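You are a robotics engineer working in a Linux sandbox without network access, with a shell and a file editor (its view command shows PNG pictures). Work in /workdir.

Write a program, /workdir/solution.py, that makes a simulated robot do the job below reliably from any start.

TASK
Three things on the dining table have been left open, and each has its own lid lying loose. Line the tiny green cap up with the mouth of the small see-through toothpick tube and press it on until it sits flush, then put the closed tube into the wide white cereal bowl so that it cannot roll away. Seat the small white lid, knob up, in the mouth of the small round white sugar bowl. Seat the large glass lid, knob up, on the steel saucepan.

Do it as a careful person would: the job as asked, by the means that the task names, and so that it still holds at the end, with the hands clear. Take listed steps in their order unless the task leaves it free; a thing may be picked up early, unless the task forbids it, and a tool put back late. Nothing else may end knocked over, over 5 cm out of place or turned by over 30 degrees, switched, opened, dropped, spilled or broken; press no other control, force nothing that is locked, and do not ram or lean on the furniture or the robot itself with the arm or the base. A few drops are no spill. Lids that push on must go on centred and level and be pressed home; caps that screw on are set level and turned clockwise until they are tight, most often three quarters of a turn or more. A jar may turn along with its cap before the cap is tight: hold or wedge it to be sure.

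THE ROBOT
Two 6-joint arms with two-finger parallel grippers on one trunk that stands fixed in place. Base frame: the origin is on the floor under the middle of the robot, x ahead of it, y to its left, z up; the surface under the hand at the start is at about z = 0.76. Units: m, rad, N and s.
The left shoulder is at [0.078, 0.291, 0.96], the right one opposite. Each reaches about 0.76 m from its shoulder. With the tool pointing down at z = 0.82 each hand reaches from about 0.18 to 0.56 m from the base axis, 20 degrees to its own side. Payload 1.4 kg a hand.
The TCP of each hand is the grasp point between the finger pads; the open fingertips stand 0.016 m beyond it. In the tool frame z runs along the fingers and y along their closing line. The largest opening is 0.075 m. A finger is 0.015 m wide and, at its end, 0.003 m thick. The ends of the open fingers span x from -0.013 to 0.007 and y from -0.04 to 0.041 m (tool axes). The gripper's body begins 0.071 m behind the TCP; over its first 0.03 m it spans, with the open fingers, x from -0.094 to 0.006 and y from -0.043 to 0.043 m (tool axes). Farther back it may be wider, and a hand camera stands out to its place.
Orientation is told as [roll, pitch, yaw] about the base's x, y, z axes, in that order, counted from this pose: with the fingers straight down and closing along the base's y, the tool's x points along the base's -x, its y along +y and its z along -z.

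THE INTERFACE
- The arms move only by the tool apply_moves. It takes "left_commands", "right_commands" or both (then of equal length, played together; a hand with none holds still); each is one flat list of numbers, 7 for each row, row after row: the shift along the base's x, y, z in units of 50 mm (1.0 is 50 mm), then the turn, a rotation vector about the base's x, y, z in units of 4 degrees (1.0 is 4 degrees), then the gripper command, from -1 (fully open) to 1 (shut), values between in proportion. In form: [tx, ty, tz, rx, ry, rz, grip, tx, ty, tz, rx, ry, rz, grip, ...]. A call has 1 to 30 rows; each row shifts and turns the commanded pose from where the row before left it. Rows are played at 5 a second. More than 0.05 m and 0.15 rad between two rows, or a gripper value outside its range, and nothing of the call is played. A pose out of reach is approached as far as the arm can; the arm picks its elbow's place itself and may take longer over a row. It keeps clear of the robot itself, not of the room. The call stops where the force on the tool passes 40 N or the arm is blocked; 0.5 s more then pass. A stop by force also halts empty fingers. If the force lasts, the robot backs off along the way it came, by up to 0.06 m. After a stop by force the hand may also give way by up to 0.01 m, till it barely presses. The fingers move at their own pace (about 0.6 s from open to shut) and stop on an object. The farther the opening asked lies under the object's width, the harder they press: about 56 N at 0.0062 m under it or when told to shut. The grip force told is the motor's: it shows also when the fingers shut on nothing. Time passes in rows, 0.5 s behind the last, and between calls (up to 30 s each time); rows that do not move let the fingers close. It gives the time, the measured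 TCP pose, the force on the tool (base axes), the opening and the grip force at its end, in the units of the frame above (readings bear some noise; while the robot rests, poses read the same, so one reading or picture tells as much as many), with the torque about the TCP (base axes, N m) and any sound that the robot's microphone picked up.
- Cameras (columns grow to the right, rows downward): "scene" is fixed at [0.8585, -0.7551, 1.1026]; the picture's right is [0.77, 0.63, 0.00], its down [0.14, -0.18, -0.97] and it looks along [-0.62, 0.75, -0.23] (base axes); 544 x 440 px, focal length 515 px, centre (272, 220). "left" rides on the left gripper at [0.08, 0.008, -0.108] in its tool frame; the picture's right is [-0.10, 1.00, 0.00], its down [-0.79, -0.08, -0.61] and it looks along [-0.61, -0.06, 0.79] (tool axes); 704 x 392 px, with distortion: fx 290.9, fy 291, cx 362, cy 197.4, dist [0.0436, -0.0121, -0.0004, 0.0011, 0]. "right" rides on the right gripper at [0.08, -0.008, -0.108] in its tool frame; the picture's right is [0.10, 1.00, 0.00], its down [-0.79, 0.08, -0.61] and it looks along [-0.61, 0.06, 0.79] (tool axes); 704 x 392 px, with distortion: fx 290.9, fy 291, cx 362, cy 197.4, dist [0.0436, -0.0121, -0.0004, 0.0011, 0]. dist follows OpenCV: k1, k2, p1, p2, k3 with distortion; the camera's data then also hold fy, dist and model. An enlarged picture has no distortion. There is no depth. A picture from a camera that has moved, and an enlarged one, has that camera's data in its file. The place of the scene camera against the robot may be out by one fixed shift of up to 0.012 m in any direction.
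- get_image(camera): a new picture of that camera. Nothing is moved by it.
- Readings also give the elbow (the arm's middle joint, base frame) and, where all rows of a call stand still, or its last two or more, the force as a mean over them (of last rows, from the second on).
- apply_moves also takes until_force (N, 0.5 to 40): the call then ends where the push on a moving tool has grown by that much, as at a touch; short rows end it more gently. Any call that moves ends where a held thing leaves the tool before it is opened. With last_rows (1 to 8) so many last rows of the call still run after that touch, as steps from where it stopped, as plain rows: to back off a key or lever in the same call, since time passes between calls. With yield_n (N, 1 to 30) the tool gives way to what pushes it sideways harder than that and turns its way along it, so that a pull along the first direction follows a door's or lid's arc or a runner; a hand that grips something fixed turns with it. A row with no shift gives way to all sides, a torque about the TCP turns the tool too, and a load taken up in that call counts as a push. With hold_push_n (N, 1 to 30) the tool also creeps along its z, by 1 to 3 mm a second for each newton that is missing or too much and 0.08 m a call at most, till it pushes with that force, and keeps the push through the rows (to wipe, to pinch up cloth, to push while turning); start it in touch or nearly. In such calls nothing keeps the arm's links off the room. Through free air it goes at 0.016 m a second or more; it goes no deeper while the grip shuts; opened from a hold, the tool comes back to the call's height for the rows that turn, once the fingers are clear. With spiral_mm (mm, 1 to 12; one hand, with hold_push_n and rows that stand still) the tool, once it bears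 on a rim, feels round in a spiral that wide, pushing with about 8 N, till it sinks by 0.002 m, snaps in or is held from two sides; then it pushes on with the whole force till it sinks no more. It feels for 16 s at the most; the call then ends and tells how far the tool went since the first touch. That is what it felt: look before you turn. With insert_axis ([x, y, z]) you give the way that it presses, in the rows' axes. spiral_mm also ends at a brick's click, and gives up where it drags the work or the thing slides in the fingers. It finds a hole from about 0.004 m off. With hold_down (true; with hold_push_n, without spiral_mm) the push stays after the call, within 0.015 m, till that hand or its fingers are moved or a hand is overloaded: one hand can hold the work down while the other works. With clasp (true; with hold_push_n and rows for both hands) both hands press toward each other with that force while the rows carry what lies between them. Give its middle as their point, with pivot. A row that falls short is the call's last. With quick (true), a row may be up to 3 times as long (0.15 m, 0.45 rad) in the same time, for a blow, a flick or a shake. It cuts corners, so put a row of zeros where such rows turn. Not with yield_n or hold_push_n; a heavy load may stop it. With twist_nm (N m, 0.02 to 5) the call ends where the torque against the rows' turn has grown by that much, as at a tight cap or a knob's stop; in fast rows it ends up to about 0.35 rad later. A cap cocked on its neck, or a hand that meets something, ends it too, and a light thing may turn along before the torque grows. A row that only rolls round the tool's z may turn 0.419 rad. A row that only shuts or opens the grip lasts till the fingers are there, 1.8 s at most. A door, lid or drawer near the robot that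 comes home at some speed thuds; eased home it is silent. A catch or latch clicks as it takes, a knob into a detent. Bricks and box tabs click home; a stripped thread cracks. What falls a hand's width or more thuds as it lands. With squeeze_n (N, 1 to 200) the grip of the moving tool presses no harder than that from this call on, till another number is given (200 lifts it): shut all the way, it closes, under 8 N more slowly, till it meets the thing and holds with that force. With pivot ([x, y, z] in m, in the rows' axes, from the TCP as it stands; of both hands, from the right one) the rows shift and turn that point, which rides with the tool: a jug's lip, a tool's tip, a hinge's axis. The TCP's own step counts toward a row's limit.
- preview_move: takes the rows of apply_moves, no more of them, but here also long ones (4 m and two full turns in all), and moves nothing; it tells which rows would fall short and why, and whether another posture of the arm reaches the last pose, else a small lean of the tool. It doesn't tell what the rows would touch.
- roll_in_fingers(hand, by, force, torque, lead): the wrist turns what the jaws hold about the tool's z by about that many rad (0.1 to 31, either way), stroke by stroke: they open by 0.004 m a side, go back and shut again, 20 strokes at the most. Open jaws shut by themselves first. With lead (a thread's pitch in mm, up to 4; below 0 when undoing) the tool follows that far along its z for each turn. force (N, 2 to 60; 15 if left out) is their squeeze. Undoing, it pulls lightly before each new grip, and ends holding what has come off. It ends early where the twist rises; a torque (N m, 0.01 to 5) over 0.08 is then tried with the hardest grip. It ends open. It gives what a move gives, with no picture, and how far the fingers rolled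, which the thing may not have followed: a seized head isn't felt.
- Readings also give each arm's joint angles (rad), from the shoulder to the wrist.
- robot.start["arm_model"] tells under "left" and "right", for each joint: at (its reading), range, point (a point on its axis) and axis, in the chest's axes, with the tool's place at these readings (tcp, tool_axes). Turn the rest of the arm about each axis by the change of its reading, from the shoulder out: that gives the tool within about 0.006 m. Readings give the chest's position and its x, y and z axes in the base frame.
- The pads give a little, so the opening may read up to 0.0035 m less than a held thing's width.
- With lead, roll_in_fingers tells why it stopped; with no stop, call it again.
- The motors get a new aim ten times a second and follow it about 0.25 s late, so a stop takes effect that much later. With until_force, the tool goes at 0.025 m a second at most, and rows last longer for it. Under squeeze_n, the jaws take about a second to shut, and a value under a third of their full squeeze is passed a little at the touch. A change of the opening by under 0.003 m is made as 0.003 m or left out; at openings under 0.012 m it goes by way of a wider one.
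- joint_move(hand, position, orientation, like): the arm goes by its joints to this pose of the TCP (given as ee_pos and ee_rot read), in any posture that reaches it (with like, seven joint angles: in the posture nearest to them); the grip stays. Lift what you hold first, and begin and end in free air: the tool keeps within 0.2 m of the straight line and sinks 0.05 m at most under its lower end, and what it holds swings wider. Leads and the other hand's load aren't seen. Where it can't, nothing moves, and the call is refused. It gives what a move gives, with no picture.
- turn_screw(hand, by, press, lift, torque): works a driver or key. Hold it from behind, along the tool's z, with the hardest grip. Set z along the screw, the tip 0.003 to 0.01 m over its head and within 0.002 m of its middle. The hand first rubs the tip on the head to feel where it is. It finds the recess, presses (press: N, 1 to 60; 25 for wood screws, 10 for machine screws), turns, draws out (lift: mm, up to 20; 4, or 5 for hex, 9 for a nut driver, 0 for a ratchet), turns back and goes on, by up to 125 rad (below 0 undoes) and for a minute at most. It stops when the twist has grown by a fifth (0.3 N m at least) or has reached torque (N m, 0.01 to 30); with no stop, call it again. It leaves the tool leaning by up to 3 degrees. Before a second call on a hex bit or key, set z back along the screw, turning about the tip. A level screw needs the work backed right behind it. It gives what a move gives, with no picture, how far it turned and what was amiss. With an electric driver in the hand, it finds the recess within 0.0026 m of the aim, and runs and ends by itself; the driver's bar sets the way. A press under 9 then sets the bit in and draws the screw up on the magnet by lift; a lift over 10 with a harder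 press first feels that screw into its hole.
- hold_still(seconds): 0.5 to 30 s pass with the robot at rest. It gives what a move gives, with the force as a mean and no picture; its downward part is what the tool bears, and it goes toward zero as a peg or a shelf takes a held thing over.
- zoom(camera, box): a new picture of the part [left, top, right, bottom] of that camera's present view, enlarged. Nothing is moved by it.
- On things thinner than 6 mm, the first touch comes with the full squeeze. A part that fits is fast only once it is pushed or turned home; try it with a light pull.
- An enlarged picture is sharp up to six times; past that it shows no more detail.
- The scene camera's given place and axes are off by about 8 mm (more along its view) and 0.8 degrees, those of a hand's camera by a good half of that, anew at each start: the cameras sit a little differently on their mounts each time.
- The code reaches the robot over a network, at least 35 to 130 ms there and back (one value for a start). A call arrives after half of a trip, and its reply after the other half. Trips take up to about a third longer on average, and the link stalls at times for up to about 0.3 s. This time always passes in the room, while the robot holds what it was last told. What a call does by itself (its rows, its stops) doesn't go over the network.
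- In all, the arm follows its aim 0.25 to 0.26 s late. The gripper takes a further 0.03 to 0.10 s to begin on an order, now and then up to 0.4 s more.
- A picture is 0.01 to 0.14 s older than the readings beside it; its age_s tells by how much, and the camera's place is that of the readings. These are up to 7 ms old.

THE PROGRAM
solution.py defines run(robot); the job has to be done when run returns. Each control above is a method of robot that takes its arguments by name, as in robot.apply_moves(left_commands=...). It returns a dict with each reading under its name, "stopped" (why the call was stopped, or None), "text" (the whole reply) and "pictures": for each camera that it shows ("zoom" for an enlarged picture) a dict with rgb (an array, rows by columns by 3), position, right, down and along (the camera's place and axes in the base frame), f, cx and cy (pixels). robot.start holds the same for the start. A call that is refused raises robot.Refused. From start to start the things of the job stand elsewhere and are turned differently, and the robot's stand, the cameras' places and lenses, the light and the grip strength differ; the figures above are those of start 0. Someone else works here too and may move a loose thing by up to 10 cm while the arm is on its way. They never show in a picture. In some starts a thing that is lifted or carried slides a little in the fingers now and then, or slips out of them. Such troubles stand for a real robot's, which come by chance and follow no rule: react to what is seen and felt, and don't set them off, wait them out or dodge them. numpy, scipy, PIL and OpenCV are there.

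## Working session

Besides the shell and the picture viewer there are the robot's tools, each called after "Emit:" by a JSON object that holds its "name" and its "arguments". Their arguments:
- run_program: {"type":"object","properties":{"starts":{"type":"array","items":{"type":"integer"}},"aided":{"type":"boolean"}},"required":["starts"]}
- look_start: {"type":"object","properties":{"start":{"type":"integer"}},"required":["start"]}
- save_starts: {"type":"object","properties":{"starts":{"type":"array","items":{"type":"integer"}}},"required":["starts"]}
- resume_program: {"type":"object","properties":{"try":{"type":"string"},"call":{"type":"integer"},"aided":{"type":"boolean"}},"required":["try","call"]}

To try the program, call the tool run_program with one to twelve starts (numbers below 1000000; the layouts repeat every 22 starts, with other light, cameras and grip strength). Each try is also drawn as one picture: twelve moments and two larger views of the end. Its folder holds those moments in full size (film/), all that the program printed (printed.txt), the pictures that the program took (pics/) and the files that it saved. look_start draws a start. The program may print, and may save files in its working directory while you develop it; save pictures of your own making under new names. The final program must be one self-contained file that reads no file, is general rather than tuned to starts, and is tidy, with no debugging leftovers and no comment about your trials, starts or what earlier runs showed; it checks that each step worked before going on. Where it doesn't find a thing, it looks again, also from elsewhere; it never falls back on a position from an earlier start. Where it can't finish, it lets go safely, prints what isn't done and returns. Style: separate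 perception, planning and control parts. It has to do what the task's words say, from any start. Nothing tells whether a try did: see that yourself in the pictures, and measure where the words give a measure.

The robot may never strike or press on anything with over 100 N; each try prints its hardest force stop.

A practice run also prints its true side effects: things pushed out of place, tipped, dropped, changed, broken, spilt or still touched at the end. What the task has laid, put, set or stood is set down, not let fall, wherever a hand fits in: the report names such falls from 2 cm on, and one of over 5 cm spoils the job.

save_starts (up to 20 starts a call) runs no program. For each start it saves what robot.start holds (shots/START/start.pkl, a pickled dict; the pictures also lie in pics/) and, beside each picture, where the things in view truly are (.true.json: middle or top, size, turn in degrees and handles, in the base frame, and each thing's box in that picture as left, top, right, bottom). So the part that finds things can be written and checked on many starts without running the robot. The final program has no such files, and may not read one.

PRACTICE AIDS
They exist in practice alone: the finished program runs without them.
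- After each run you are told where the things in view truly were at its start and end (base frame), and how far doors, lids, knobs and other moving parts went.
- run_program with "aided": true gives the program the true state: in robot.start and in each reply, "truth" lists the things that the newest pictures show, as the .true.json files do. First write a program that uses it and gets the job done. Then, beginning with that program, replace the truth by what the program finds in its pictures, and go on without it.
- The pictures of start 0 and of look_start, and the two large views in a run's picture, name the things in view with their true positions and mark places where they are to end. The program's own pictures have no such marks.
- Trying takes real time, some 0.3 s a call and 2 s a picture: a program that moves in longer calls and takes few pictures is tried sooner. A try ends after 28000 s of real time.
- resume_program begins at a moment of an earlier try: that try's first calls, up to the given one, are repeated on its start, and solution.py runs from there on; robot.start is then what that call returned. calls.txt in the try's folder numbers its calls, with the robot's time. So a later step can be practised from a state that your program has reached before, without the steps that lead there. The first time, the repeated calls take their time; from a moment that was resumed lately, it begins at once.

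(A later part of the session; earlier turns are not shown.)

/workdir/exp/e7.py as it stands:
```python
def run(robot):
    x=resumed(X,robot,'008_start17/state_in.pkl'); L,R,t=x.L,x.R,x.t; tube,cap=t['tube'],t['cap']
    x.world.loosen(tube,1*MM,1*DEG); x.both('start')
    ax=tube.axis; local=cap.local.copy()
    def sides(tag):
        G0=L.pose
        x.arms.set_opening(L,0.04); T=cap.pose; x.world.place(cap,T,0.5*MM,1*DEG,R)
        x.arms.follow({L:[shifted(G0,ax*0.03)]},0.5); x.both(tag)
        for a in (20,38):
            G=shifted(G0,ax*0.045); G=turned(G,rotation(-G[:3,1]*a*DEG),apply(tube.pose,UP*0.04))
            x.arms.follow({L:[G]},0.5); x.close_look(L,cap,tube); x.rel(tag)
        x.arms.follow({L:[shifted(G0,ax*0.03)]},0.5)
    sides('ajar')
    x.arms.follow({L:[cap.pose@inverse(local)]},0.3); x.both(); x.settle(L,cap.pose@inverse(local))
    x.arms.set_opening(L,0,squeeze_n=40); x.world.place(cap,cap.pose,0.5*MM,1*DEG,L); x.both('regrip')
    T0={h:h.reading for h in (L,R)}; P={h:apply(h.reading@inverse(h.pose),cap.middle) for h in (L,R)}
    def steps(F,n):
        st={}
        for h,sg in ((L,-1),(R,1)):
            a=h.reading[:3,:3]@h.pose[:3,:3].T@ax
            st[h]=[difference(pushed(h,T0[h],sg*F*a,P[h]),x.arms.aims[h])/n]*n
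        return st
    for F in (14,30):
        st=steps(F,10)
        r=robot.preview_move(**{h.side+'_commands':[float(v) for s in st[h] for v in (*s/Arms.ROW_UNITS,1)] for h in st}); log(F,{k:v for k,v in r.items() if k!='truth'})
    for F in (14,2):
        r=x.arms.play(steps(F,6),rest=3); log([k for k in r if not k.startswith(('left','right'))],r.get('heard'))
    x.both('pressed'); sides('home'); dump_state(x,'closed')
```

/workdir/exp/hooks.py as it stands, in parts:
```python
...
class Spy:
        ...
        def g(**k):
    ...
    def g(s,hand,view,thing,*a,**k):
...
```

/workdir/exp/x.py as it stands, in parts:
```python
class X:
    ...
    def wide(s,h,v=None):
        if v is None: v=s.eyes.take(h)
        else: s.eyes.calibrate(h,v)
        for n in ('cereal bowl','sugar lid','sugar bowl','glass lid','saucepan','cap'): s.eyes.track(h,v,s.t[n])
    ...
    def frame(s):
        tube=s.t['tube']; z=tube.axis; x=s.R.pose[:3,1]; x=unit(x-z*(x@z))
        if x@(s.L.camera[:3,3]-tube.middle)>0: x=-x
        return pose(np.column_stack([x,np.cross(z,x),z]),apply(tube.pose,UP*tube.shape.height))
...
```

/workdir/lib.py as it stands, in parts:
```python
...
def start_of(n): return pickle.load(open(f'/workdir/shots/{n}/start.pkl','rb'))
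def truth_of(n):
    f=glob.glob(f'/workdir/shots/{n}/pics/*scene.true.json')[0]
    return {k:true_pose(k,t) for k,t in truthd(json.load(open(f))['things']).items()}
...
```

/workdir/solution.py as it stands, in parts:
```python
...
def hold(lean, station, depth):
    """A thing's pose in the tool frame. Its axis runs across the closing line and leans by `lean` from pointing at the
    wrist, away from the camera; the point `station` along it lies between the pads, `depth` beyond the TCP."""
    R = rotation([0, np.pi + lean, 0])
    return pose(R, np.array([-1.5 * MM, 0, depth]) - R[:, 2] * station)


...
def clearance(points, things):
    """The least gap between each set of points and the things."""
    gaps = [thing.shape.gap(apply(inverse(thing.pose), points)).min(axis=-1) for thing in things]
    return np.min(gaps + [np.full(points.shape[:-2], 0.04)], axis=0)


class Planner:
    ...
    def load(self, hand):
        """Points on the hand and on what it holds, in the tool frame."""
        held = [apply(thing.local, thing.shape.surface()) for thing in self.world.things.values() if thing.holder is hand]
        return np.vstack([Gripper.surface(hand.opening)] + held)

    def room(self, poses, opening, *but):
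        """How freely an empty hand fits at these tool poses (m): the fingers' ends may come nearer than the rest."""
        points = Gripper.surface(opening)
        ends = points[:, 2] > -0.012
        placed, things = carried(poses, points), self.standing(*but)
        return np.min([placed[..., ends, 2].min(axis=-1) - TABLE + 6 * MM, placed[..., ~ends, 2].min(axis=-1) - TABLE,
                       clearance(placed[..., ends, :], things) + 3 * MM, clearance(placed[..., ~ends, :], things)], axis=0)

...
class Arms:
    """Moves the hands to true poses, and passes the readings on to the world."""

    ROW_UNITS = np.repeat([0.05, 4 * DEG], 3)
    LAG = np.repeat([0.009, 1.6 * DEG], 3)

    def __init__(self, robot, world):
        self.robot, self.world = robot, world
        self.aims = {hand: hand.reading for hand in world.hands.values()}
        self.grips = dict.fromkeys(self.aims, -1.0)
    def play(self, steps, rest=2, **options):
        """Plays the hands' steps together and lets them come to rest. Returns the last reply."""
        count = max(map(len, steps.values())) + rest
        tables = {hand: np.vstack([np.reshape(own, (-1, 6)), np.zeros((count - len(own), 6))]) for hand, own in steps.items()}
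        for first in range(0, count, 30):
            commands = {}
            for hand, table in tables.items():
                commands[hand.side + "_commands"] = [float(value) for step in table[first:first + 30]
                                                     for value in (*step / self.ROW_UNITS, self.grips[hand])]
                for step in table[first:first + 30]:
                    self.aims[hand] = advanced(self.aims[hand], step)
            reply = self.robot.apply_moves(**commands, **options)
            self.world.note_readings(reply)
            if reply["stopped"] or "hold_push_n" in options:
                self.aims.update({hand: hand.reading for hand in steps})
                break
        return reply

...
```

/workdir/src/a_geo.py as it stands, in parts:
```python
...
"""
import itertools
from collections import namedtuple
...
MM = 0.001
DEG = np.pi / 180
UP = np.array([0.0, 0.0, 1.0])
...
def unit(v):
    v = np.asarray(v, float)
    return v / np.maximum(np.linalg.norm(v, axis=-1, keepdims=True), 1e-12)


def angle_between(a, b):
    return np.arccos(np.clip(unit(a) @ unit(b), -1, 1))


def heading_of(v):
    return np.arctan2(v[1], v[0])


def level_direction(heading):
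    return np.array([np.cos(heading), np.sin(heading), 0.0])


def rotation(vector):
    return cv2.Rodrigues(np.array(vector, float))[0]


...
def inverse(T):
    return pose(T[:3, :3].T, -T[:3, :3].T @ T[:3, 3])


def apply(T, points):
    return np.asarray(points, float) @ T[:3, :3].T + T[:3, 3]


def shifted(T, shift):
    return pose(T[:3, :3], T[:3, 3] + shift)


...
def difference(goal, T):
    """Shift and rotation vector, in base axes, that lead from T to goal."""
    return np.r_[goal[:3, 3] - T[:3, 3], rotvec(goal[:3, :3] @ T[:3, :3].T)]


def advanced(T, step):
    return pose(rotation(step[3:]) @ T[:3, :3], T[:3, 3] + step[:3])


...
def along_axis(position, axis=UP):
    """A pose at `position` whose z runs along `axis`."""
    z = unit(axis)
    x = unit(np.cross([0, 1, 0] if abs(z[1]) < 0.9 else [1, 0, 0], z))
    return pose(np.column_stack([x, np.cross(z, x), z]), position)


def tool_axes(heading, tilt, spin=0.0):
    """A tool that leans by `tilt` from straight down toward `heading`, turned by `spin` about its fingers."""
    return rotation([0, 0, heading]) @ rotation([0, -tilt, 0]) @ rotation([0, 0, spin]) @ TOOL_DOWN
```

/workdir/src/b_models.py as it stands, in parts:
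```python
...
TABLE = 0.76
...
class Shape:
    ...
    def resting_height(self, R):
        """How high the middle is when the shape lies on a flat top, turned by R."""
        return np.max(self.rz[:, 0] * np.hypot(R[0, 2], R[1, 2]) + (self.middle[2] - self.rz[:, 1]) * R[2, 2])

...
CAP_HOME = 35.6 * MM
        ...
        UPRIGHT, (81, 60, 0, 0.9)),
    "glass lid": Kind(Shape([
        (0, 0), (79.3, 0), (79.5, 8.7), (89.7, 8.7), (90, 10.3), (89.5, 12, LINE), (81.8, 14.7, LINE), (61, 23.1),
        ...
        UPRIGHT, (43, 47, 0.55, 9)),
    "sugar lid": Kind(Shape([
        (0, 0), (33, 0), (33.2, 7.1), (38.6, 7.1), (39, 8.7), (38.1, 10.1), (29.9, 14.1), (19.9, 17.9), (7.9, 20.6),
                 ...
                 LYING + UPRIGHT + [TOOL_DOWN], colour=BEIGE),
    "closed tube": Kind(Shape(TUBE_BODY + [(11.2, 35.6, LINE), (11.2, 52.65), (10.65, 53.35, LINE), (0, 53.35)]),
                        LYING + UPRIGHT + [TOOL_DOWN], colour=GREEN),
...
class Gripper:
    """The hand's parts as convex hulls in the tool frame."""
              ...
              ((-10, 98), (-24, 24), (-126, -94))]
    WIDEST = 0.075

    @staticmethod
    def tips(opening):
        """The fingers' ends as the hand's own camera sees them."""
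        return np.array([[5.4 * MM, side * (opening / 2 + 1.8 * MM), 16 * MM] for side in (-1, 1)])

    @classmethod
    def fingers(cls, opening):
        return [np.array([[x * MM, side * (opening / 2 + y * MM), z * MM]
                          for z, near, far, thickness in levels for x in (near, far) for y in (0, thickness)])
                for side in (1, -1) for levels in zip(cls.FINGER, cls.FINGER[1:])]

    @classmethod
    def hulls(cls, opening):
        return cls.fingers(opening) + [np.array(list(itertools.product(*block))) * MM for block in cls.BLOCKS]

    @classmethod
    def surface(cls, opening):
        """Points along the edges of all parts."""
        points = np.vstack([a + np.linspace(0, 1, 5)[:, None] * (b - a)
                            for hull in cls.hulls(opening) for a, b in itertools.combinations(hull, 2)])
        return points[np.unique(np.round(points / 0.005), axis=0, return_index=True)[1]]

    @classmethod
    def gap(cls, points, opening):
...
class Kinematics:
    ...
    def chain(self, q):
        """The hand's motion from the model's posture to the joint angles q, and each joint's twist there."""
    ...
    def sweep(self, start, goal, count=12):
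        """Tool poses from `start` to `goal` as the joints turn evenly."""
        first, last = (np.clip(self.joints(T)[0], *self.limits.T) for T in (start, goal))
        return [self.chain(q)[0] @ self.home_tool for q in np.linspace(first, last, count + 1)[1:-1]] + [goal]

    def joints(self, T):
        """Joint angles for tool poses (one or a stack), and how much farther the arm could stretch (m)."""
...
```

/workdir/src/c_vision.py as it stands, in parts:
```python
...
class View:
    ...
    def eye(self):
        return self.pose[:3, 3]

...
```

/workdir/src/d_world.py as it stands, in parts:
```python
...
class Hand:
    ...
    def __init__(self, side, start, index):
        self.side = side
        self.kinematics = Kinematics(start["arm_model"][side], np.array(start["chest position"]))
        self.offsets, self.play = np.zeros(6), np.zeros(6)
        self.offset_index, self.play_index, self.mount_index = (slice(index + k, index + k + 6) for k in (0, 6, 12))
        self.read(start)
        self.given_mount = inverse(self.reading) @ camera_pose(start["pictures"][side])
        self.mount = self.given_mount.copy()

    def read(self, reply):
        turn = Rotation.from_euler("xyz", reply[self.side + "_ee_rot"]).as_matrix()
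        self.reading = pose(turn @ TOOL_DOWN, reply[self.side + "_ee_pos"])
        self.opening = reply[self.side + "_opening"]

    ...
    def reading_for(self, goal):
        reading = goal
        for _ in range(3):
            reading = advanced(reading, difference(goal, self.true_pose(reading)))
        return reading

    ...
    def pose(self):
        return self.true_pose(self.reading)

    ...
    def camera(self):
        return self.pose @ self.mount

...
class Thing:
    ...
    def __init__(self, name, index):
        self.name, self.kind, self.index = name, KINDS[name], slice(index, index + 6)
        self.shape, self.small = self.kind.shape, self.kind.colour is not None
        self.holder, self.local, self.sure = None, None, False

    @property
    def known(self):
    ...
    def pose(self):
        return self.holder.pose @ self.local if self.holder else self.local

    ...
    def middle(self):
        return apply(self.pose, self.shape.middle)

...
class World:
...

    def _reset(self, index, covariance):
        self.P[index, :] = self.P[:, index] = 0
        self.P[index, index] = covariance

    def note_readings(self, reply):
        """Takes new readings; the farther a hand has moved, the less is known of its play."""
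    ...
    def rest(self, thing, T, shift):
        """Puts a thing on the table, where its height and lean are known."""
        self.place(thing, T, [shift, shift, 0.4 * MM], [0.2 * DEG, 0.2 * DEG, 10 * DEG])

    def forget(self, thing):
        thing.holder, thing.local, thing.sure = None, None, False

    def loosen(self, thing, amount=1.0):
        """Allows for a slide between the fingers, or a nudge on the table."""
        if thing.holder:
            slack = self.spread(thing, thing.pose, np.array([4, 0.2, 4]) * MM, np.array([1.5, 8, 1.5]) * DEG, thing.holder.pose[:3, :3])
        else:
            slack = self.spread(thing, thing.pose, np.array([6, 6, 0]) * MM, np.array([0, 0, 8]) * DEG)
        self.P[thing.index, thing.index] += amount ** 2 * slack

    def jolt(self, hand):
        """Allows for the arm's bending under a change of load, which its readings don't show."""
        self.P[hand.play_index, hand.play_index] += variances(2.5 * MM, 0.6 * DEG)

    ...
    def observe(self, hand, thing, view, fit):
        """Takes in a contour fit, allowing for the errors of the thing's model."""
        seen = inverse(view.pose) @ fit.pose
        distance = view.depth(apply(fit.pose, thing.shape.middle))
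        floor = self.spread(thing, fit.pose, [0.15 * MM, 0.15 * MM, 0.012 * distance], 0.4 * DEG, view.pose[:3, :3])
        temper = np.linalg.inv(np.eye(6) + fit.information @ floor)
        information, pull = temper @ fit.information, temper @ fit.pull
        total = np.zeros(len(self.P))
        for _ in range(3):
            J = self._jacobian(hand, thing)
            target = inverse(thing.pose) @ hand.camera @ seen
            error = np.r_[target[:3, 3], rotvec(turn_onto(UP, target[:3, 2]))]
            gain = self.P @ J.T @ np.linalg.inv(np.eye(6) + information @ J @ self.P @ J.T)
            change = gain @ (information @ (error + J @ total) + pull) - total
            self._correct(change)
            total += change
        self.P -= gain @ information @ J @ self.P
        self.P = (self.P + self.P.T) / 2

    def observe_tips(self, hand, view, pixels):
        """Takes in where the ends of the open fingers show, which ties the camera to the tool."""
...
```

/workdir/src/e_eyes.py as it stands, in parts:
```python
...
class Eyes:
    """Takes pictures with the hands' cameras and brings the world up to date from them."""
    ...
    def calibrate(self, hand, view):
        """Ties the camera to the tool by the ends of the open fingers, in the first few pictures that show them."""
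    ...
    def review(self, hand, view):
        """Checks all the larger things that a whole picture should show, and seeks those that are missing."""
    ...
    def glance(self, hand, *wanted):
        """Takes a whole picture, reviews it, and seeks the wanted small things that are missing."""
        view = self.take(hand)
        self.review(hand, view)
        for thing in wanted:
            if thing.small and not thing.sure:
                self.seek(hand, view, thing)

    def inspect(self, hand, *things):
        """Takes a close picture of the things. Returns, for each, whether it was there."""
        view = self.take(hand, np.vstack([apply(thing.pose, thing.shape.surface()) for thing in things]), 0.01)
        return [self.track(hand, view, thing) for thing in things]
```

Emit:
{"name": "run_program", "arguments": {"starts": [1,3,5,8,9,11,18,19,21,26,34,36], "aided": true}}

```text
start 1: the program crashed; ended at 0 s after 0 calls; force stops 0; side effects: none; picture: runs/011_start1/film.png
truly, at the start (base frame, m): sugar bowl lid middle [0.529, -0.14, 0.778], turned -9.0 degrees; sugar bowl middle [0.691, -0.2, 0.792], turned -160.0 degrees; toothpick tube middle [0.625, 0.0, 0.77], turned 90.0 degrees; cereal bowl middle [0.75, -0.031, 0.794], turned 95.0 degrees; saucepan lid middle [0.474, 0.249, 0.789], turned 32.0 degrees; saucepan middle [0.73, 0.314, 0.809], turned 90.0 degrees; lid middle [0.6, 0.09, 0.769], turned 90.0 degrees
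truly, at the end (base frame, m): sugar bowl lid middle [0.529, -0.14, 0.778], turned -9.0 degrees; sugar bowl middle [0.691, -0.2, 0.792], turned -160.0 degrees; toothpick tube middle [0.625, 0.0, 0.77], turned 90.0 degrees; cereal bowl middle [0.75, -0.031, 0.794], turned 95.0 degrees; saucepan lid middle [0.474, 0.249, 0.789], turned 32.0 degrees; saucepan middle [0.73, 0.314, 0.809], turned 90.0 degrees; lid middle [0.6, 0.09, 0.769], turned 90.0 degrees
Traceback (most recent call last):
  File "solution.py", line 1216, in <module>
    _wrap('track'); _wrap('find')
                    ~~~~~^^^^^^^^
  File "solution.py", line 1199, in _wrap
    f=getattr(Eyes,name)
AttributeError: type object 'Eyes' has no attribute 'find'

start 3: the program crashed; ended at 0 s after 0 calls; force stops 0; side effects: none; picture: runs/011_start3/film.png
truly, at the start (base frame, m): sugar bowl lid middle [0.513, -0.09, 0.778], turned -104.0 degrees; sugar bowl middle [0.702, -0.194, 0.792], turned 102.0 degrees; toothpick tube middle [0.575, -0.001, 0.77], turned 90.0 degrees; cereal bowl middle [0.68, -0.01, 0.794], turned 90.0 degrees; saucepan lid middle [0.422, 0.258, 0.789], turned 86.0 degrees; saucepan middle [0.68, 0.313, 0.809], turned 90.0 degrees; lid middle [0.55, 0.09, 0.769], turned 90.0 degrees
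truly, at the end (base frame, m): sugar bowl lid middle [0.513, -0.09, 0.778], turned -104.0 degrees; sugar bowl middle [0.702, -0.194, 0.792], turned 102.0 degrees; toothpick tube middle [0.575, -0.001, 0.77], turned 90.0 degrees; cereal bowl middle [0.68, -0.01, 0.794], turned 90.0 degrees; saucepan lid middle [0.422, 0.258, 0.789], turned 86.0 degrees; saucepan middle [0.68, 0.313, 0.809], turned 90.0 degrees; lid middle [0.55, 0.09, 0.769], turned 90.0 degrees
Traceback (most recent call last):
  File "solution.py", line 1216, in <module>
    _wrap('track'); _wrap('find')
                    ~~~~~^^^^^^^^
  File "solution.py", line 1199, in _wrap
    f=getattr(Eyes,name)
AttributeError: type object 'Eyes' has no attribute 'find'

start 5: the program crashed; ended at 0 s after 0 calls; force stops 0; side effects: none; picture: runs/011_start5/film.png
truly, at the start (base frame, m): sugar bowl lid middle [0.437, -0.338, 0.778], turned 15.0 degrees; sugar bowl middle [0.661, -0.392, 0.792], turned -10.0 degrees; toothpick tube middle [0.525, -0.101, 0.77], turned 90.0 degrees; cereal bowl middle [0.648, -0.099, 0.794], turned -180.0 degrees; saucepan lid middle [0.372, 0.094, 0.789], turned 180.0 degrees; saucepan middle [0.63, 0.213, 0.809], turned 90.0 degrees; lid middle [0.5, -0.01, 0.769], turned 90.0 degrees
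truly, at the end (base frame, m): sugar bowl lid middle [0.437, -0.338, 0.778], turned 15.0 degrees; sugar bowl middle [0.661, -0.392, 0.792], turned -10.0 degrees; toothpick tube middle [0.525, -0.101, 0.77], turned 90.0 degrees; cereal bowl middle [0.648, -0.099, 0.794], turned -180.0 degrees; saucepan lid middle [0.372, 0.094, 0.789], turned 180.0 degrees; saucepan middle [0.63, 0.213, 0.809], turned 90.0 degrees; lid middle [0.5, -0.01, 0.769], turned 90.0 degrees
Traceback (most recent call last):
  File "solution.py", line 1216, in <module>
    _wrap('track'); _wrap('find')
                    ~~~~~^^^^^^^^
  File "solution.py", line 1199, in _wrap
    f=getattr(Eyes,name)
AttributeError: type object 'Eyes' has no attribute 'find'

start 8: the program crashed; ended at 0 s after 0 calls; force stops 0; side effects: none; picture: runs/011_start8/film.png
truly, at the start (base frame, m): sugar bowl lid middle [0.457, -0.198, 0.778], turned -171.0 degrees; sugar bowl middle [0.667, -0.328, 0.792], turned 10.0 degrees; toothpick tube middle [0.525, -0.101, 0.77], turned 90.0 degrees; cereal bowl middle [0.638, -0.113, 0.794], turned -90.0 degrees; saucepan lid middle [0.381, 0.18, 0.789], turned 112.0 degrees; saucepan middle [0.63, 0.213, 0.809], turned 90.0 degrees; lid middle [0.5, -0.01, 0.769], turned 90.0 degrees
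truly, at the end (base frame, m): sugar bowl lid middle [0.457, -0.198, 0.778], turned -171.0 degrees; sugar bowl middle [0.667, -0.328, 0.792], turned 10.0 degrees; toothpick tube middle [0.525, -0.101, 0.77], turned 90.0 degrees; cereal bowl middle [0.638, -0.113, 0.794], turned -90.0 degrees; saucepan lid middle [0.381, 0.18, 0.789], turned 112.0 degrees; saucepan middle [0.63, 0.213, 0.809], turned 90.0 degrees; lid middle [0.5, -0.01, 0.769], turned 90.0 degrees
Traceback (most recent call last):
  File "solution.py", line 1216, in <module>
    _wrap('track'); _wrap('find')
                    ~~~~~^^^^^^^^
  File "solution.py", line 1199, in _wrap
    f=getattr(Eyes,name)
AttributeError: type object 'Eyes' has no attribute 'find'

start 9: the program crashed; ended at 0 s after 0 calls; force stops 0; side effects: none; picture: runs/011_start9/film.png
truly, at the start (base frame, m): sugar bowl lid middle [0.494, -0.305, 0.778], turned 127.0 degrees; sugar bowl middle [0.619, -0.325, 0.792], turned 108.0 degrees; toothpick tube middle [0.525, -0.051, 0.77], turned 90.0 degrees; cereal bowl middle [0.655, -0.083, 0.794], turned -81.0 degrees; saucepan lid middle [0.363, 0.161, 0.789], turned 78.0 degrees; saucepan middle [0.63, 0.263, 0.809], turned 90.0 degrees; lid middle [0.5, 0.04, 0.769], turned 90.0 degrees
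truly, at the end (base frame, m): sugar bowl lid middle [0.494, -0.305, 0.778], turned 127.0 degrees; sugar bowl middle [0.619, -0.325, 0.792], turned 108.0 degrees; toothpick tube middle [0.525, -0.051, 0.77], turned 90.0 degrees; cereal bowl middle [0.655, -0.083, 0.794], turned -81.0 degrees; saucepan lid middle [0.363, 0.161, 0.789], turned 78.0 degrees; saucepan middle [0.63, 0.263, 0.809], turned 90.0 degrees; lid middle [0.5, 0.04, 0.769], turned 90.0 degrees
Traceback (most recent call last):
  File "solution.py", line 1216, in <module>
    _wrap('track'); _wrap('find')
                    ~~~~~^^^^^^^^
  File "solution.py", line 1199, in _wrap
    f=getattr(Eyes,name)
AttributeError: type object 'Eyes' has no attribute 'find'

start 11: the program crashed; ended at 0 s after 0 calls; force stops 0; side effects: none; picture: runs/011_start11/film.png
truly, at the start (base frame, m): sugar bowl lid middle [0.494, -0.134, 0.778], turned -119.0 degrees; sugar bowl middle [0.636, -0.258, 0.792], turned -56.0 degrees; toothpick tube middle [0.575, -0.001, 0.77], turned 90.0 degrees; cereal bowl middle [0.699, -0.014, 0.794], turned 180.0 degrees; saucepan lid middle [0.403, 0.117, 0.789], turned 79.0 degrees; saucepan middle [0.68, 0.313, 0.809], turned 90.0 degrees; lid middle [0.55, 0.09, 0.769], turned 90.0 degrees
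truly, at the end (base frame, m): sugar bowl lid middle [0.494, -0.134, 0.778], turned -119.0 degrees; sugar bowl middle [0.636, -0.258, 0.792], turned -56.0 degrees; toothpick tube middle [0.575, -0.001, 0.77], turned 90.0 degrees; cereal bowl middle [0.699, -0.014, 0.794], turned 180.0 degrees; saucepan lid middle [0.403, 0.117, 0.789], turned 79.0 degrees; saucepan middle [0.68, 0.313, 0.809], turned 90.0 degrees; lid middle [0.55, 0.09, 0.769], turned 90.0 degrees
Traceback (most recent call last):
  File "solution.py", line 1216, in <module>
    _wrap('track'); _wrap('find')
                    ~~~~~^^^^^^^^
  File "solution.py", line 1199, in _wrap
    f=getattr(Eyes,name)
AttributeError: type object 'Eyes' has no attribute 'find'

start 18: the program crashed; ended at 0 s after 0 calls; force stops 0; side effects: none; picture: runs/011_start18/film.png
truly, at the start (base frame, m): sugar bowl lid middle [0.55, -0.236, 0.778], turned -21.0 degrees; sugar bowl middle [0.667, -0.161, 0.792], turned -3.0 degrees; toothpick tube middle [0.575, -0.001, 0.77], turned 90.0 degrees; cereal bowl middle [0.68, -0.01, 0.794], turned 90.0 degrees; saucepan lid middle [0.387, 0.295, 0.789], turned 76.0 degrees; saucepan middle [0.68, 0.313, 0.809], turned 90.0 degrees; lid middle [0.55, 0.09, 0.769], turned 90.0 degrees
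truly, at the end (base frame, m): sugar bowl lid middle [0.55, -0.236, 0.778], turned -21.0 degrees; sugar bowl middle [0.667, -0.161, 0.792], turned -3.0 degrees; toothpick tube middle [0.575, -0.001, 0.77], turned 90.0 degrees; cereal bowl middle [0.68, -0.01, 0.794], turned 90.0 degrees; saucepan lid middle [0.387, 0.295, 0.789], turned 76.0 degrees; saucepan middle [0.68, 0.313, 0.809], turned 90.0 degrees; lid middle [0.55, 0.09, 0.769], turned 90.0 degrees
Traceback (most recent call last):
  File "solution.py", line 1216, in <module>
    _wrap('track'); _wrap('find')
                    ~~~~~^^^^^^^^
  File "solution.py", line 1199, in _wrap
    f=getattr(Eyes,name)
AttributeError: type object 'Eyes' has no attribute 'find'

start 19: the program crashed; ended at 0 s after 0 calls; force stops 0; side effects: none; picture: runs/011_start19/film.png
truly, at the start (base frame, m): sugar bowl lid middle [0.52, -0.26, 0.778], turned 90.0 degrees; sugar bowl middle [0.535, -0.146, 0.792], turned 12.0 degrees; toothpick tube middle [0.575, -0.051, 0.77], turned 90.0 degrees; cereal bowl middle [0.68, -0.06, 0.794], turned 90.0 degrees; saucepan lid middle [0.434, 0.293, 0.789], turned -79.0 degrees; saucepan middle [0.68, 0.263, 0.809], turned 90.0 degrees; lid middle [0.55, 0.04, 0.769], turned 90.0 degrees
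truly, at the end (base frame, m): sugar bowl lid middle [0.52, -0.26, 0.778], turned 90.0 degrees; sugar bowl middle [0.535, -0.146, 0.792], turned 12.0 degrees; toothpick tube middle [0.575, -0.051, 0.77], turned 90.0 degrees; cereal bowl middle [0.68, -0.06, 0.794], turned 90.0 degrees; saucepan lid middle [0.434, 0.293, 0.789], turned -79.0 degrees; saucepan middle [0.68, 0.263, 0.809], turned 90.0 degrees; lid middle [0.55, 0.04, 0.769], turned 90.0 degrees
Traceback (most recent call last):
  File "solution.py", line 1216, in <module>
    _wrap('track'); _wrap('find')
                    ~~~~~^^^^^^^^
  File "solution.py", line 1199, in _wrap
    f=getattr(Eyes,name)
AttributeError: type object 'Eyes' has no attribute 'find'

start 21: the program crashed; ended at 0 s after 0 calls; force stops 0; side effects: none; picture: runs/011_start21/film.png
truly, at the start (base frame, m): sugar bowl lid middle [0.492, -0.184, 0.778], turned -101.0 degrees; sugar bowl middle [0.609, -0.121, 0.792], turned 2.0 degrees; toothpick tube middle [0.525, 0.049, 0.77], turned 90.0 degrees; cereal bowl middle [0.661, 0.031, 0.794], turned 92.0 degrees; saucepan lid middle [0.389, 0.312, 0.789], turned 14.0 degrees; saucepan middle [0.63, 0.363, 0.809], turned 90.0 degrees; lid middle [0.5, 0.14, 0.769], turned 90.0 degrees; lid middle [0.6, -0.705, 0.997], turned 90.0 degrees; orange flask middle [0.6, -0.705, 0.884], turned 90.0 degrees
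truly, at the end (base frame, m): sugar bowl lid middle [0.492, -0.184, 0.778], turned -101.0 degrees; sugar bowl middle [0.609, -0.121, 0.792], turned 2.0 degrees; toothpick tube middle [0.525, 0.049, 0.77], turned 90.0 degrees; cereal bowl middle [0.661, 0.031, 0.794], turned 92.0 degrees; saucepan lid middle [0.389, 0.312, 0.789], turned 14.0 degrees; saucepan middle [0.63, 0.363, 0.809], turned 90.0 degrees; lid middle [0.5, 0.14, 0.769], turned 90.0 degrees; lid middle [0.6, -0.705, 0.997], turned 90.0 degrees; orange flask middle [0.6, -0.705, 0.884], turned 90.0 degrees
Traceback (most recent call last):
  File "solution.py", line 1216, in <module>
    _wrap('track'); _wrap('find')
                    ~~~~~^^^^^^^^
  File "solution.py", line 1199, in _wrap
    f=getattr(Eyes,name)
AttributeError: type object 'Eyes' has no attribute 'find'

start 26: the program crashed; ended at 0 s after 0 calls; force stops 0; side effects: none; picture: runs/011_start26/film.png
truly, at the start (base frame, m): sugar bowl lid middle [0.483, -0.141, 0.778], turned -162.0 degrees; sugar bowl middle [0.613, -0.265, 0.792], turned -174.0 degrees; toothpick tube middle [0.525, -0.001, 0.77], turned 90.0 degrees; cereal bowl middle [0.63, -0.01, 0.794], turned 90.0 degrees; saucepan lid middle [0.417, 0.307, 0.789], turned -95.0 degrees; saucepan middle [0.63, 0.313, 0.809], turned 90.0 degrees; lid middle [0.5, 0.09, 0.769], turned 90.0 degrees; lid middle [0.6, -0.755, 0.997], turned 90.0 degrees
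truly, at the end (base frame, m): sugar bowl lid middle [0.483, -0.141, 0.778], turned -162.0 degrees; sugar bowl middle [0.613, -0.265, 0.792], turned -174.0 degrees; toothpick tube middle [0.525, -0.001, 0.77], turned 90.0 degrees; cereal bowl middle [0.63, -0.01, 0.794], turned 90.0 degrees; saucepan lid middle [0.417, 0.307, 0.789], turned -95.0 degrees; saucepan middle [0.63, 0.313, 0.809], turned 90.0 degrees; lid middle [0.5, 0.09, 0.769], turned 90.0 degrees; lid middle [0.6, -0.755, 0.997], turned 90.0 degrees
Traceback (most recent call last):
  File "solution.py", line 1216, in <module>
    _wrap('track'); _wrap('find')
                    ~~~~~^^^^^^^^
  File "solution.py", line 1199, in _wrap
    f=getattr(Eyes,name)
AttributeError: type object 'Eyes' has no attribute 'find'

start 34: the program crashed; ended at 0 s after 0 calls; force stops 0; side effects: none; picture: runs/011_start34/film.png
truly, at the start (base frame, m): sugar bowl lid middle [0.457, -0.342, 0.778], turned -39.0 degrees; sugar bowl middle [0.659, -0.267, 0.792], turned 82.0 degrees; toothpick tube middle [0.475, -0.101, 0.77], turned 90.0 degrees; cereal bowl middle [0.596, -0.091, 0.794], turned -179.0 degrees; saucepan lid middle [0.323, 0.184, 0.789], turned -147.0 degrees; saucepan middle [0.58, 0.213, 0.809], turned 90.0 degrees; lid middle [0.45, -0.01, 0.769], turned 90.0 degrees
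truly, at the end (base frame, m): sugar bowl lid middle [0.457, -0.342, 0.778], turned -39.0 degrees; sugar bowl middle [0.659, -0.267, 0.792], turned 82.0 degrees; toothpick tube middle [0.475, -0.101, 0.77], turned 90.0 degrees; cereal bowl middle [0.596, -0.091, 0.794], turned -179.0 degrees; saucepan lid middle [0.323, 0.184, 0.789], turned -147.0 degrees; saucepan middle [0.58, 0.213, 0.809], turned 90.0 degrees; lid middle [0.45, -0.01, 0.769], turned 90.0 degrees
Traceback (most recent call last):
  File "solution.py", line 1216, in <module>
    _wrap('track'); _wrap('find')
                    ~~~~~^^^^^^^^
  File "solution.py", line 1199, in _wrap
    f=getattr(Eyes,name)
AttributeError: type object 'Eyes' has no attribute 'find'

start 36: the program crashed; ended at 0 s after 0 calls; force stops 0; side effects: none; picture: runs/011_start36/film.png
truly, at the start (base frame, m): sugar bowl lid middle [0.38, -0.231, 0.778], turned 86.0 degrees; sugar bowl middle [0.599, -0.179, 0.792], turned -21.0 degrees; toothpick tube middle [0.475, 0.049, 0.77], turned 90.0 degrees; cereal bowl middle [0.604, 0.074, 0.794], turned 81.0 degrees; saucepan lid middle [0.311, 0.326, 0.789], turned 119.0 degrees; saucepan middle [0.58, 0.363, 0.809], turned 90.0 degrees; lid middle [0.45, 0.14, 0.769], turned 90.0 degrees; lid middle [0.55, -0.705, 0.997], turned 90.0 degrees; orange flask middle [0.55, -0.705, 0.884], turned 90.0 degrees
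truly, at the end (base frame, m): sugar bowl lid middle [0.38, -0.231, 0.778], turned 86.0 degrees; sugar bowl middle [0.599, -0.179, 0.792], turned -21.0 degrees; toothpick tube middle [0.475, 0.049, 0.77], turned 90.0 degrees; cereal bowl middle [0.604, 0.074, 0.794], turned 81.0 degrees; saucepan lid middle [0.311, 0.326, 0.789], turned 119.0 degrees; saucepan middle [0.58, 0.363, 0.809], turned 90.0 degrees; lid middle [0.45, 0.14, 0.769], turned 90.0 degrees; lid middle [0.55, -0.705, 0.997], turned 90.0 degrees; orange flask middle [0.55, -0.705, 0.884], turned 90.0 degrees
Traceback (most recent call last):
  File "solution.py", line 1216, in <module>
    _wrap('track'); _wrap('find')
                    ~~~~~^^^^^^^^
  File "solution.py", line 1199, in _wrap
    f=getattr(Eyes,name)
AttributeError: type object 'Eyes' has no attribute 'find'
```

```bash
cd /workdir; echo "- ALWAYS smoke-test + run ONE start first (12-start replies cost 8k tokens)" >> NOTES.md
cat > src/f_plan.py <<'E'
# ---------------------------------------------------------------------------------------------------------------------
# Planning
# ---------------------------------------------------------------------------------------------------------------------

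CLUTTER_TOP = TABLE + 0.115
TURNS = np.array([pose(rotation([0, 0, angle]), np.zeros(3)) for angle in np.arange(0, 360, 7.5) * DEG])
SEATS = {"sugar lid": 57.9 * MM, "glass lid": 81.5 * MM}

# How a thing is taken: the leans that suit its use (degrees, the best first), the gripped point along its axis, how far
# beyond the TCP that point lies at the least, the thing's width there, and the squeeze (N).
Grip = namedtuple("Grip", "leans station depth width squeeze")
GRIPS = {
    "tube": Grip((120, 110, 130, 100, 138), 11 * MM, 8 * MM, 20 * MM, 35),
    "cap": Grip((20, 30, 40, 50, 60, 75, 90), 11.5 * MM, 8 * MM, 22 * MM, 35),
    "closed tube": Grip((90, 120, 60, -90, -120, -60, 165, 15), 25 * MM, 8 * MM, 20 * MM, 30),
    "sugar lid": Grip((15, 25, 35, 42, 49, 56, 63), 31.5 * MM, 8.5 * MM, 19 * MM, 30),
    "glass lid": Grip((15, 25, 35, 42, 49, 56, 63), 53 * MM, 2 * MM, 40 * MM, 55),
}
ANY_LEAN = range(-165, 181, 15)
SPREAD = 22 * MM

Grasp = namedtuple("Grasp", "hand local pose merit")


def hold(lean, station, depth):
    """A thing's pose in the tool frame. Its axis runs across the closing line and leans by `lean` from pointing at the
    wrist, away from the camera; the point `station` along it lies between the pads, `depth` beyond the TCP."""
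    R = rotation([0, np.pi + lean, 0])
    return pose(R, np.array([-1.5 * MM, 0, depth]) - R[:, 2] * station)


def ahead(T, distance):
    """Poses moved along their own z."""
    return T @ pose(np.eye(3), UP * distance)


def raised(T, height):
    return pose(np.eye(3), UP * height) @ T


def carried(poses, points):
    """The points as each of the poses places them."""
    return points @ np.swapaxes(poses[..., :3, :3], -1, -2) + poses[..., None, :3, 3]


def tool_for(place, local, near):
    """The tool pose that has a round thing, held as `local`, at `place`; of all turns about its axis, that nearest to `near`."""
    turn = inverse(place) @ near @ local
    return place @ pose(rotation([0, 0, np.arctan2(turn[1, 0] - turn[0, 1], turn[0, 0] + turn[1, 1])]), np.zeros(3)) @ inverse(local)


def clearance(points, things):
    """The least gap between each set of points and the things."""
    gaps = [thing.shape.gap(apply(inverse(thing.pose), points)).min(axis=-1) for thing in things]
    return np.min(gaps + [np.full(points.shape[:-2], 0.04)], axis=0)


def first_fitting(merits, fits, batch=40, most=4000):
    """The index of the greatest finite merit among those that pass the costly test `fits`, or None."""
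    order = np.argsort(-merits)[:min(most, np.isfinite(merits).sum())]
    for first in range(0, len(order), batch):
        passed = order[first:first + batch][fits(order[first:first + batch])]
        if len(passed):
            return passed[0]


class Planner:
    """Chooses grasps, places and ways from what the world knows. A method returns None where there is no choice."""

    def __init__(self, world):
        self.world = world

    def standing(self, *but):
        return [thing for thing in self.world.things.values() if thing.known and not thing.holder and thing not in but]

    def load(self, hand):
        """Points on the hand and on what it holds, in the tool frame."""
        held = [apply(thing.local, thing.shape.surface()) for thing in self.world.held_by(hand)]
        return np.vstack([Gripper.surface(hand.opening)] + held)

    def room(self, poses, opening, *but):
        """How freely an empty hand fits at these tool poses (m): the fingers' ends may come nearer than the rest."""
        points = Gripper.surface(opening)
        ends = points[:, 2] > -0.012
        placed, things = carried(poses, points), self.standing(*but)
        return np.min([placed[..., ends, 2].min(axis=-1) - TABLE + 6 * MM, placed[..., ~ends, 2].min(axis=-1) - TABLE,
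                       clearance(placed[..., ends, :], things) + 3 * MM, clearance(placed[..., ~ends, :], things)], axis=0)

    def free_floor(self, point, *but):
        """How far (m) the table under a point is free of things."""
        return min([np.linalg.norm((point - thing.middle)[:2]) - thing.shape.radius for thing in self.standing(*but)] + [1.0])

    def gap_to_other(self, hand, points):
        other = self.world.other(hand)
        return Gripper.gap(apply(inverse(other.pose), points), other.opening).min(axis=-1)

    def ease(self, hand, poses, thing):
        """How easily a hand can be at these tool poses, open round the thing, and draw back; -inf where it can't."""
        opening = GRIPS[thing.name].width + SPREAD
        margin = np.min([hand.margin(T) for T in (poses, ahead(poses, -0.06), raised(poses, 0.04))], axis=0)
        slope, ease = np.abs(poses[:, 2, 1]), np.full(len(poses), -np.inf)
        kept = np.nonzero((margin > 0) & (slope < 0.3))[0]
        if len(kept):
            room = np.minimum(self.room(poses[kept], opening, thing), self.room(ahead(poses[kept], -0.035), opening, thing))
            ease[kept] = np.where(room > 7.5 * MM, np.minimum(margin[kept], 0.4) + 0.1 * margin[kept] - slope[kept], -np.inf)
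            ease[kept] += 15 * np.minimum(room, 0.02)
        return ease

    def easiest(self, hand, thing, place, local):
        """The easiest way to have the thing, held as `local`, at `place`."""
        poses = place @ TURNS @ inverse(local)
        ease = self.ease(hand, poses, thing)
        return Grasp(hand, local, poses[ease.argmax()], ease.max())

    def grasp(self, thing, hands, target=None, leans=None, place=None):
        """The best grasp of a thing (lying at `place`) with one of the hands, such that it can be set down at `target`."""
        grip, found = GRIPS[thing.name], []
        for hand, (rank, lean) in itertools.product(hands, enumerate(leans or grip.leans)):
            for depth in grip.depth + np.array([0, 1.5, 3]) * MM:
                grasp = self.easiest(hand, thing, thing.pose if place is None else place, hold(lean * DEG, grip.station, depth))
                merit = grasp.merit if target is None else min(grasp.merit, self.easiest(hand, thing, target, grasp.local).merit)
                if np.isfinite(merit):
                    found.append(grasp._replace(merit=merit - (0 if leans else 0.03 * rank) - 40 * (depth - grip.depth)))
                    break
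        return max(found, key=lambda grasp: grasp.merit, default=None)

    def pair_hands(self, tube, cap):
        """Which hand is to take the tube; the other takes the cap."""
        def merit(thing, hand):
            grasp = self.grasp(thing, [hand])
            return grasp.merit if grasp else -9

        if tube.holder or cap.holder:
            return tube.holder or self.world.other(cap.holder)
        return max(self.world.hands.values(), key=lambda hand: merit(tube, hand) + merit(cap, self.world.other(hand))
                   + hand.sign * (tube.middle[1] - cap.middle[1]))

    def meeting(self, tube, cap):
        """The two tool poses at which the hands have the cap home on the tube, low over a free part of the table. The
        joints have room there, the hands are well apart, and the two cameras watch from different sides."""
        toward = cap.holder.sign
        axes = [level_direction(toward * heading * DEG) * np.cos(rise * DEG) + UP * np.sin(rise * DEG)
                for heading in (50, 70, 90, 110, 130) for rise in (10, 20, 32, 45)]
        mouths = [np.array([x, y, TABLE + z]) for x in np.arange(0.40, 0.57, 0.04) for y in np.arange(-0.12, 0.13, 0.04)
                  for z in (0.06, 0.08, 0.1, 0.13, 0.16)]
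        places = np.array([ahead(along_axis(mouth, axis), -tube.shape.height) for mouth in mouths for axis in axes])
        turns = TURNS[::2]
        tools = {tube: turns @ inverse(tube.local), cap: ahead(turns, CAP_HOME) @ inverse(cap.local)}
        body, scores = np.vstack(Gripper.hulls(0.022)[-4:]), {}
        for thing, own in tools.items():
            poses = places[:, None] @ own
            lowest = (poses[..., 2, :3] @ body.T).min(axis=-1) + poses[..., 2, 3]
            scores[thing] = np.minimum(thing.holder.margin(poses), 0.55) - 9 * (lowest < TABLE + 0.02)
        against, surface = inverse(tools[tube][0]) @ tools[cap], Gripper.surface(0.022)
        apart = Gripper.gap(carried(against, surface[surface[:, 2] < -0.02]), 0.022).min(axis=-1)
        pairing = 0.25 * np.sqrt(1 - np.minimum(against[:, 1, 1] ** 2, 1)) + 10 * np.minimum(apart - 0.03, 0)
        between = (np.arange(len(turns)) - np.arange(len(turns))[:, None]) % len(turns)
        first, second = scores[tube][:, :, None], scores[cap][:, None]
        total = np.where(np.minimum(first, second) > 0.1, np.minimum(first, second) + 0.2 * (first + second) + pairing[between], -np.inf)
        i, j = np.divmod(total.reshape(len(places), -1).argmax(axis=1), len(turns))
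        poses = np.stack([places @ tools[tube][i], places @ tools[cap][j], ahead(places, 0.06) @ tools[cap][j]], axis=1)
        centres = np.repeat(mouths, len(axes), axis=0)
        floor = np.repeat([min(self.free_floor(mouth), 0.07) for mouth in mouths], len(axes))
        way = np.linalg.norm(centres - (tube.middle + cap.middle) / 2, axis=1)
        merits = total.max(axis=(1, 2)) - 2.5 * centres[:, 2] + 6 * floor - 0.7 * way
        best = first_fitting(merits, lambda k: self.room(poses[k], 0.04).min(axis=1) > 0.02)
        return None if best is None else poses[best, :2]

    def bedding(self, hand, local, tube, bowl):
        """The tool pose that has the tube, held as `local`, lowest in the bowl."""
        heading = heading_of(bowl.middle[:2] - hand.kinematics.base)
        axes = np.array([tool_axes(heading + turn * DEG, tilt * DEG, spin * DEG) for turn in range(-45, 46, 15)
                         for tilt in range(0, 81, 8) for spin in range(-90, 91, 30)])
        axes = axes[np.abs(axes[:, 2, 1]) < 0.45]
        spots = np.array([(back, height) for back in np.arange(0, 0.045, 0.011) for height in np.arange(0.02, 0.068, 0.003)])
        back, height = np.repeat(spots, len(axes), axis=0).T
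        poses = np.tile(np.eye(4), (len(back), 1, 1))
        poses[:, :3, :3] = np.tile(axes, (len(spots), 1, 1))
        poses[:, :3, 3] = (bowl.pose[:3, 3] - back[:, None] * level_direction(heading) + height[:, None] * UP
                           - poses[:, :3, :3] @ apply(local, tube.shape.middle))
        margin = np.minimum(hand.margin(poses), hand.margin(raised(poses, 0.06)))
        merits = np.where(margin > 0, 0.02 * np.minimum(margin, 0.3) - height - 0.1 * back - 0.006 * np.abs(poses[:, 2, 1]), -np.inf)
        surface = apply(local, tube.shape.surface())

        def fits(k):
            passed = clearance(carried(poses[k], surface), [bowl]) > 2 * MM
            for lift in (0, 0.02, 0.05):
                if passed.any():
                    passed[passed] = self.room(raised(poses[k][passed], lift), 0.036) > 9 * MM
            return passed

        best = first_fitting(merits, fits, 200, 30000)
        return None if best is None else poses[best]

    def resting_place(self, thing):
        """A tool pose that has a held thing on a free part of the table, lying so that it is easy to take again."""
        hand, shape = thing.holder, thing.shape
        spots = [np.array([x, y, TABLE]) for x in np.arange(0.37 + shape.radius, 0.6, 0.03) for y in np.arange(-0.3, 0.31, 0.03)]
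        spots = [spot for spot in spots if self.free_floor(spot) > shape.radius + 0.035 and hand.sign * spot[1] > -0.07]
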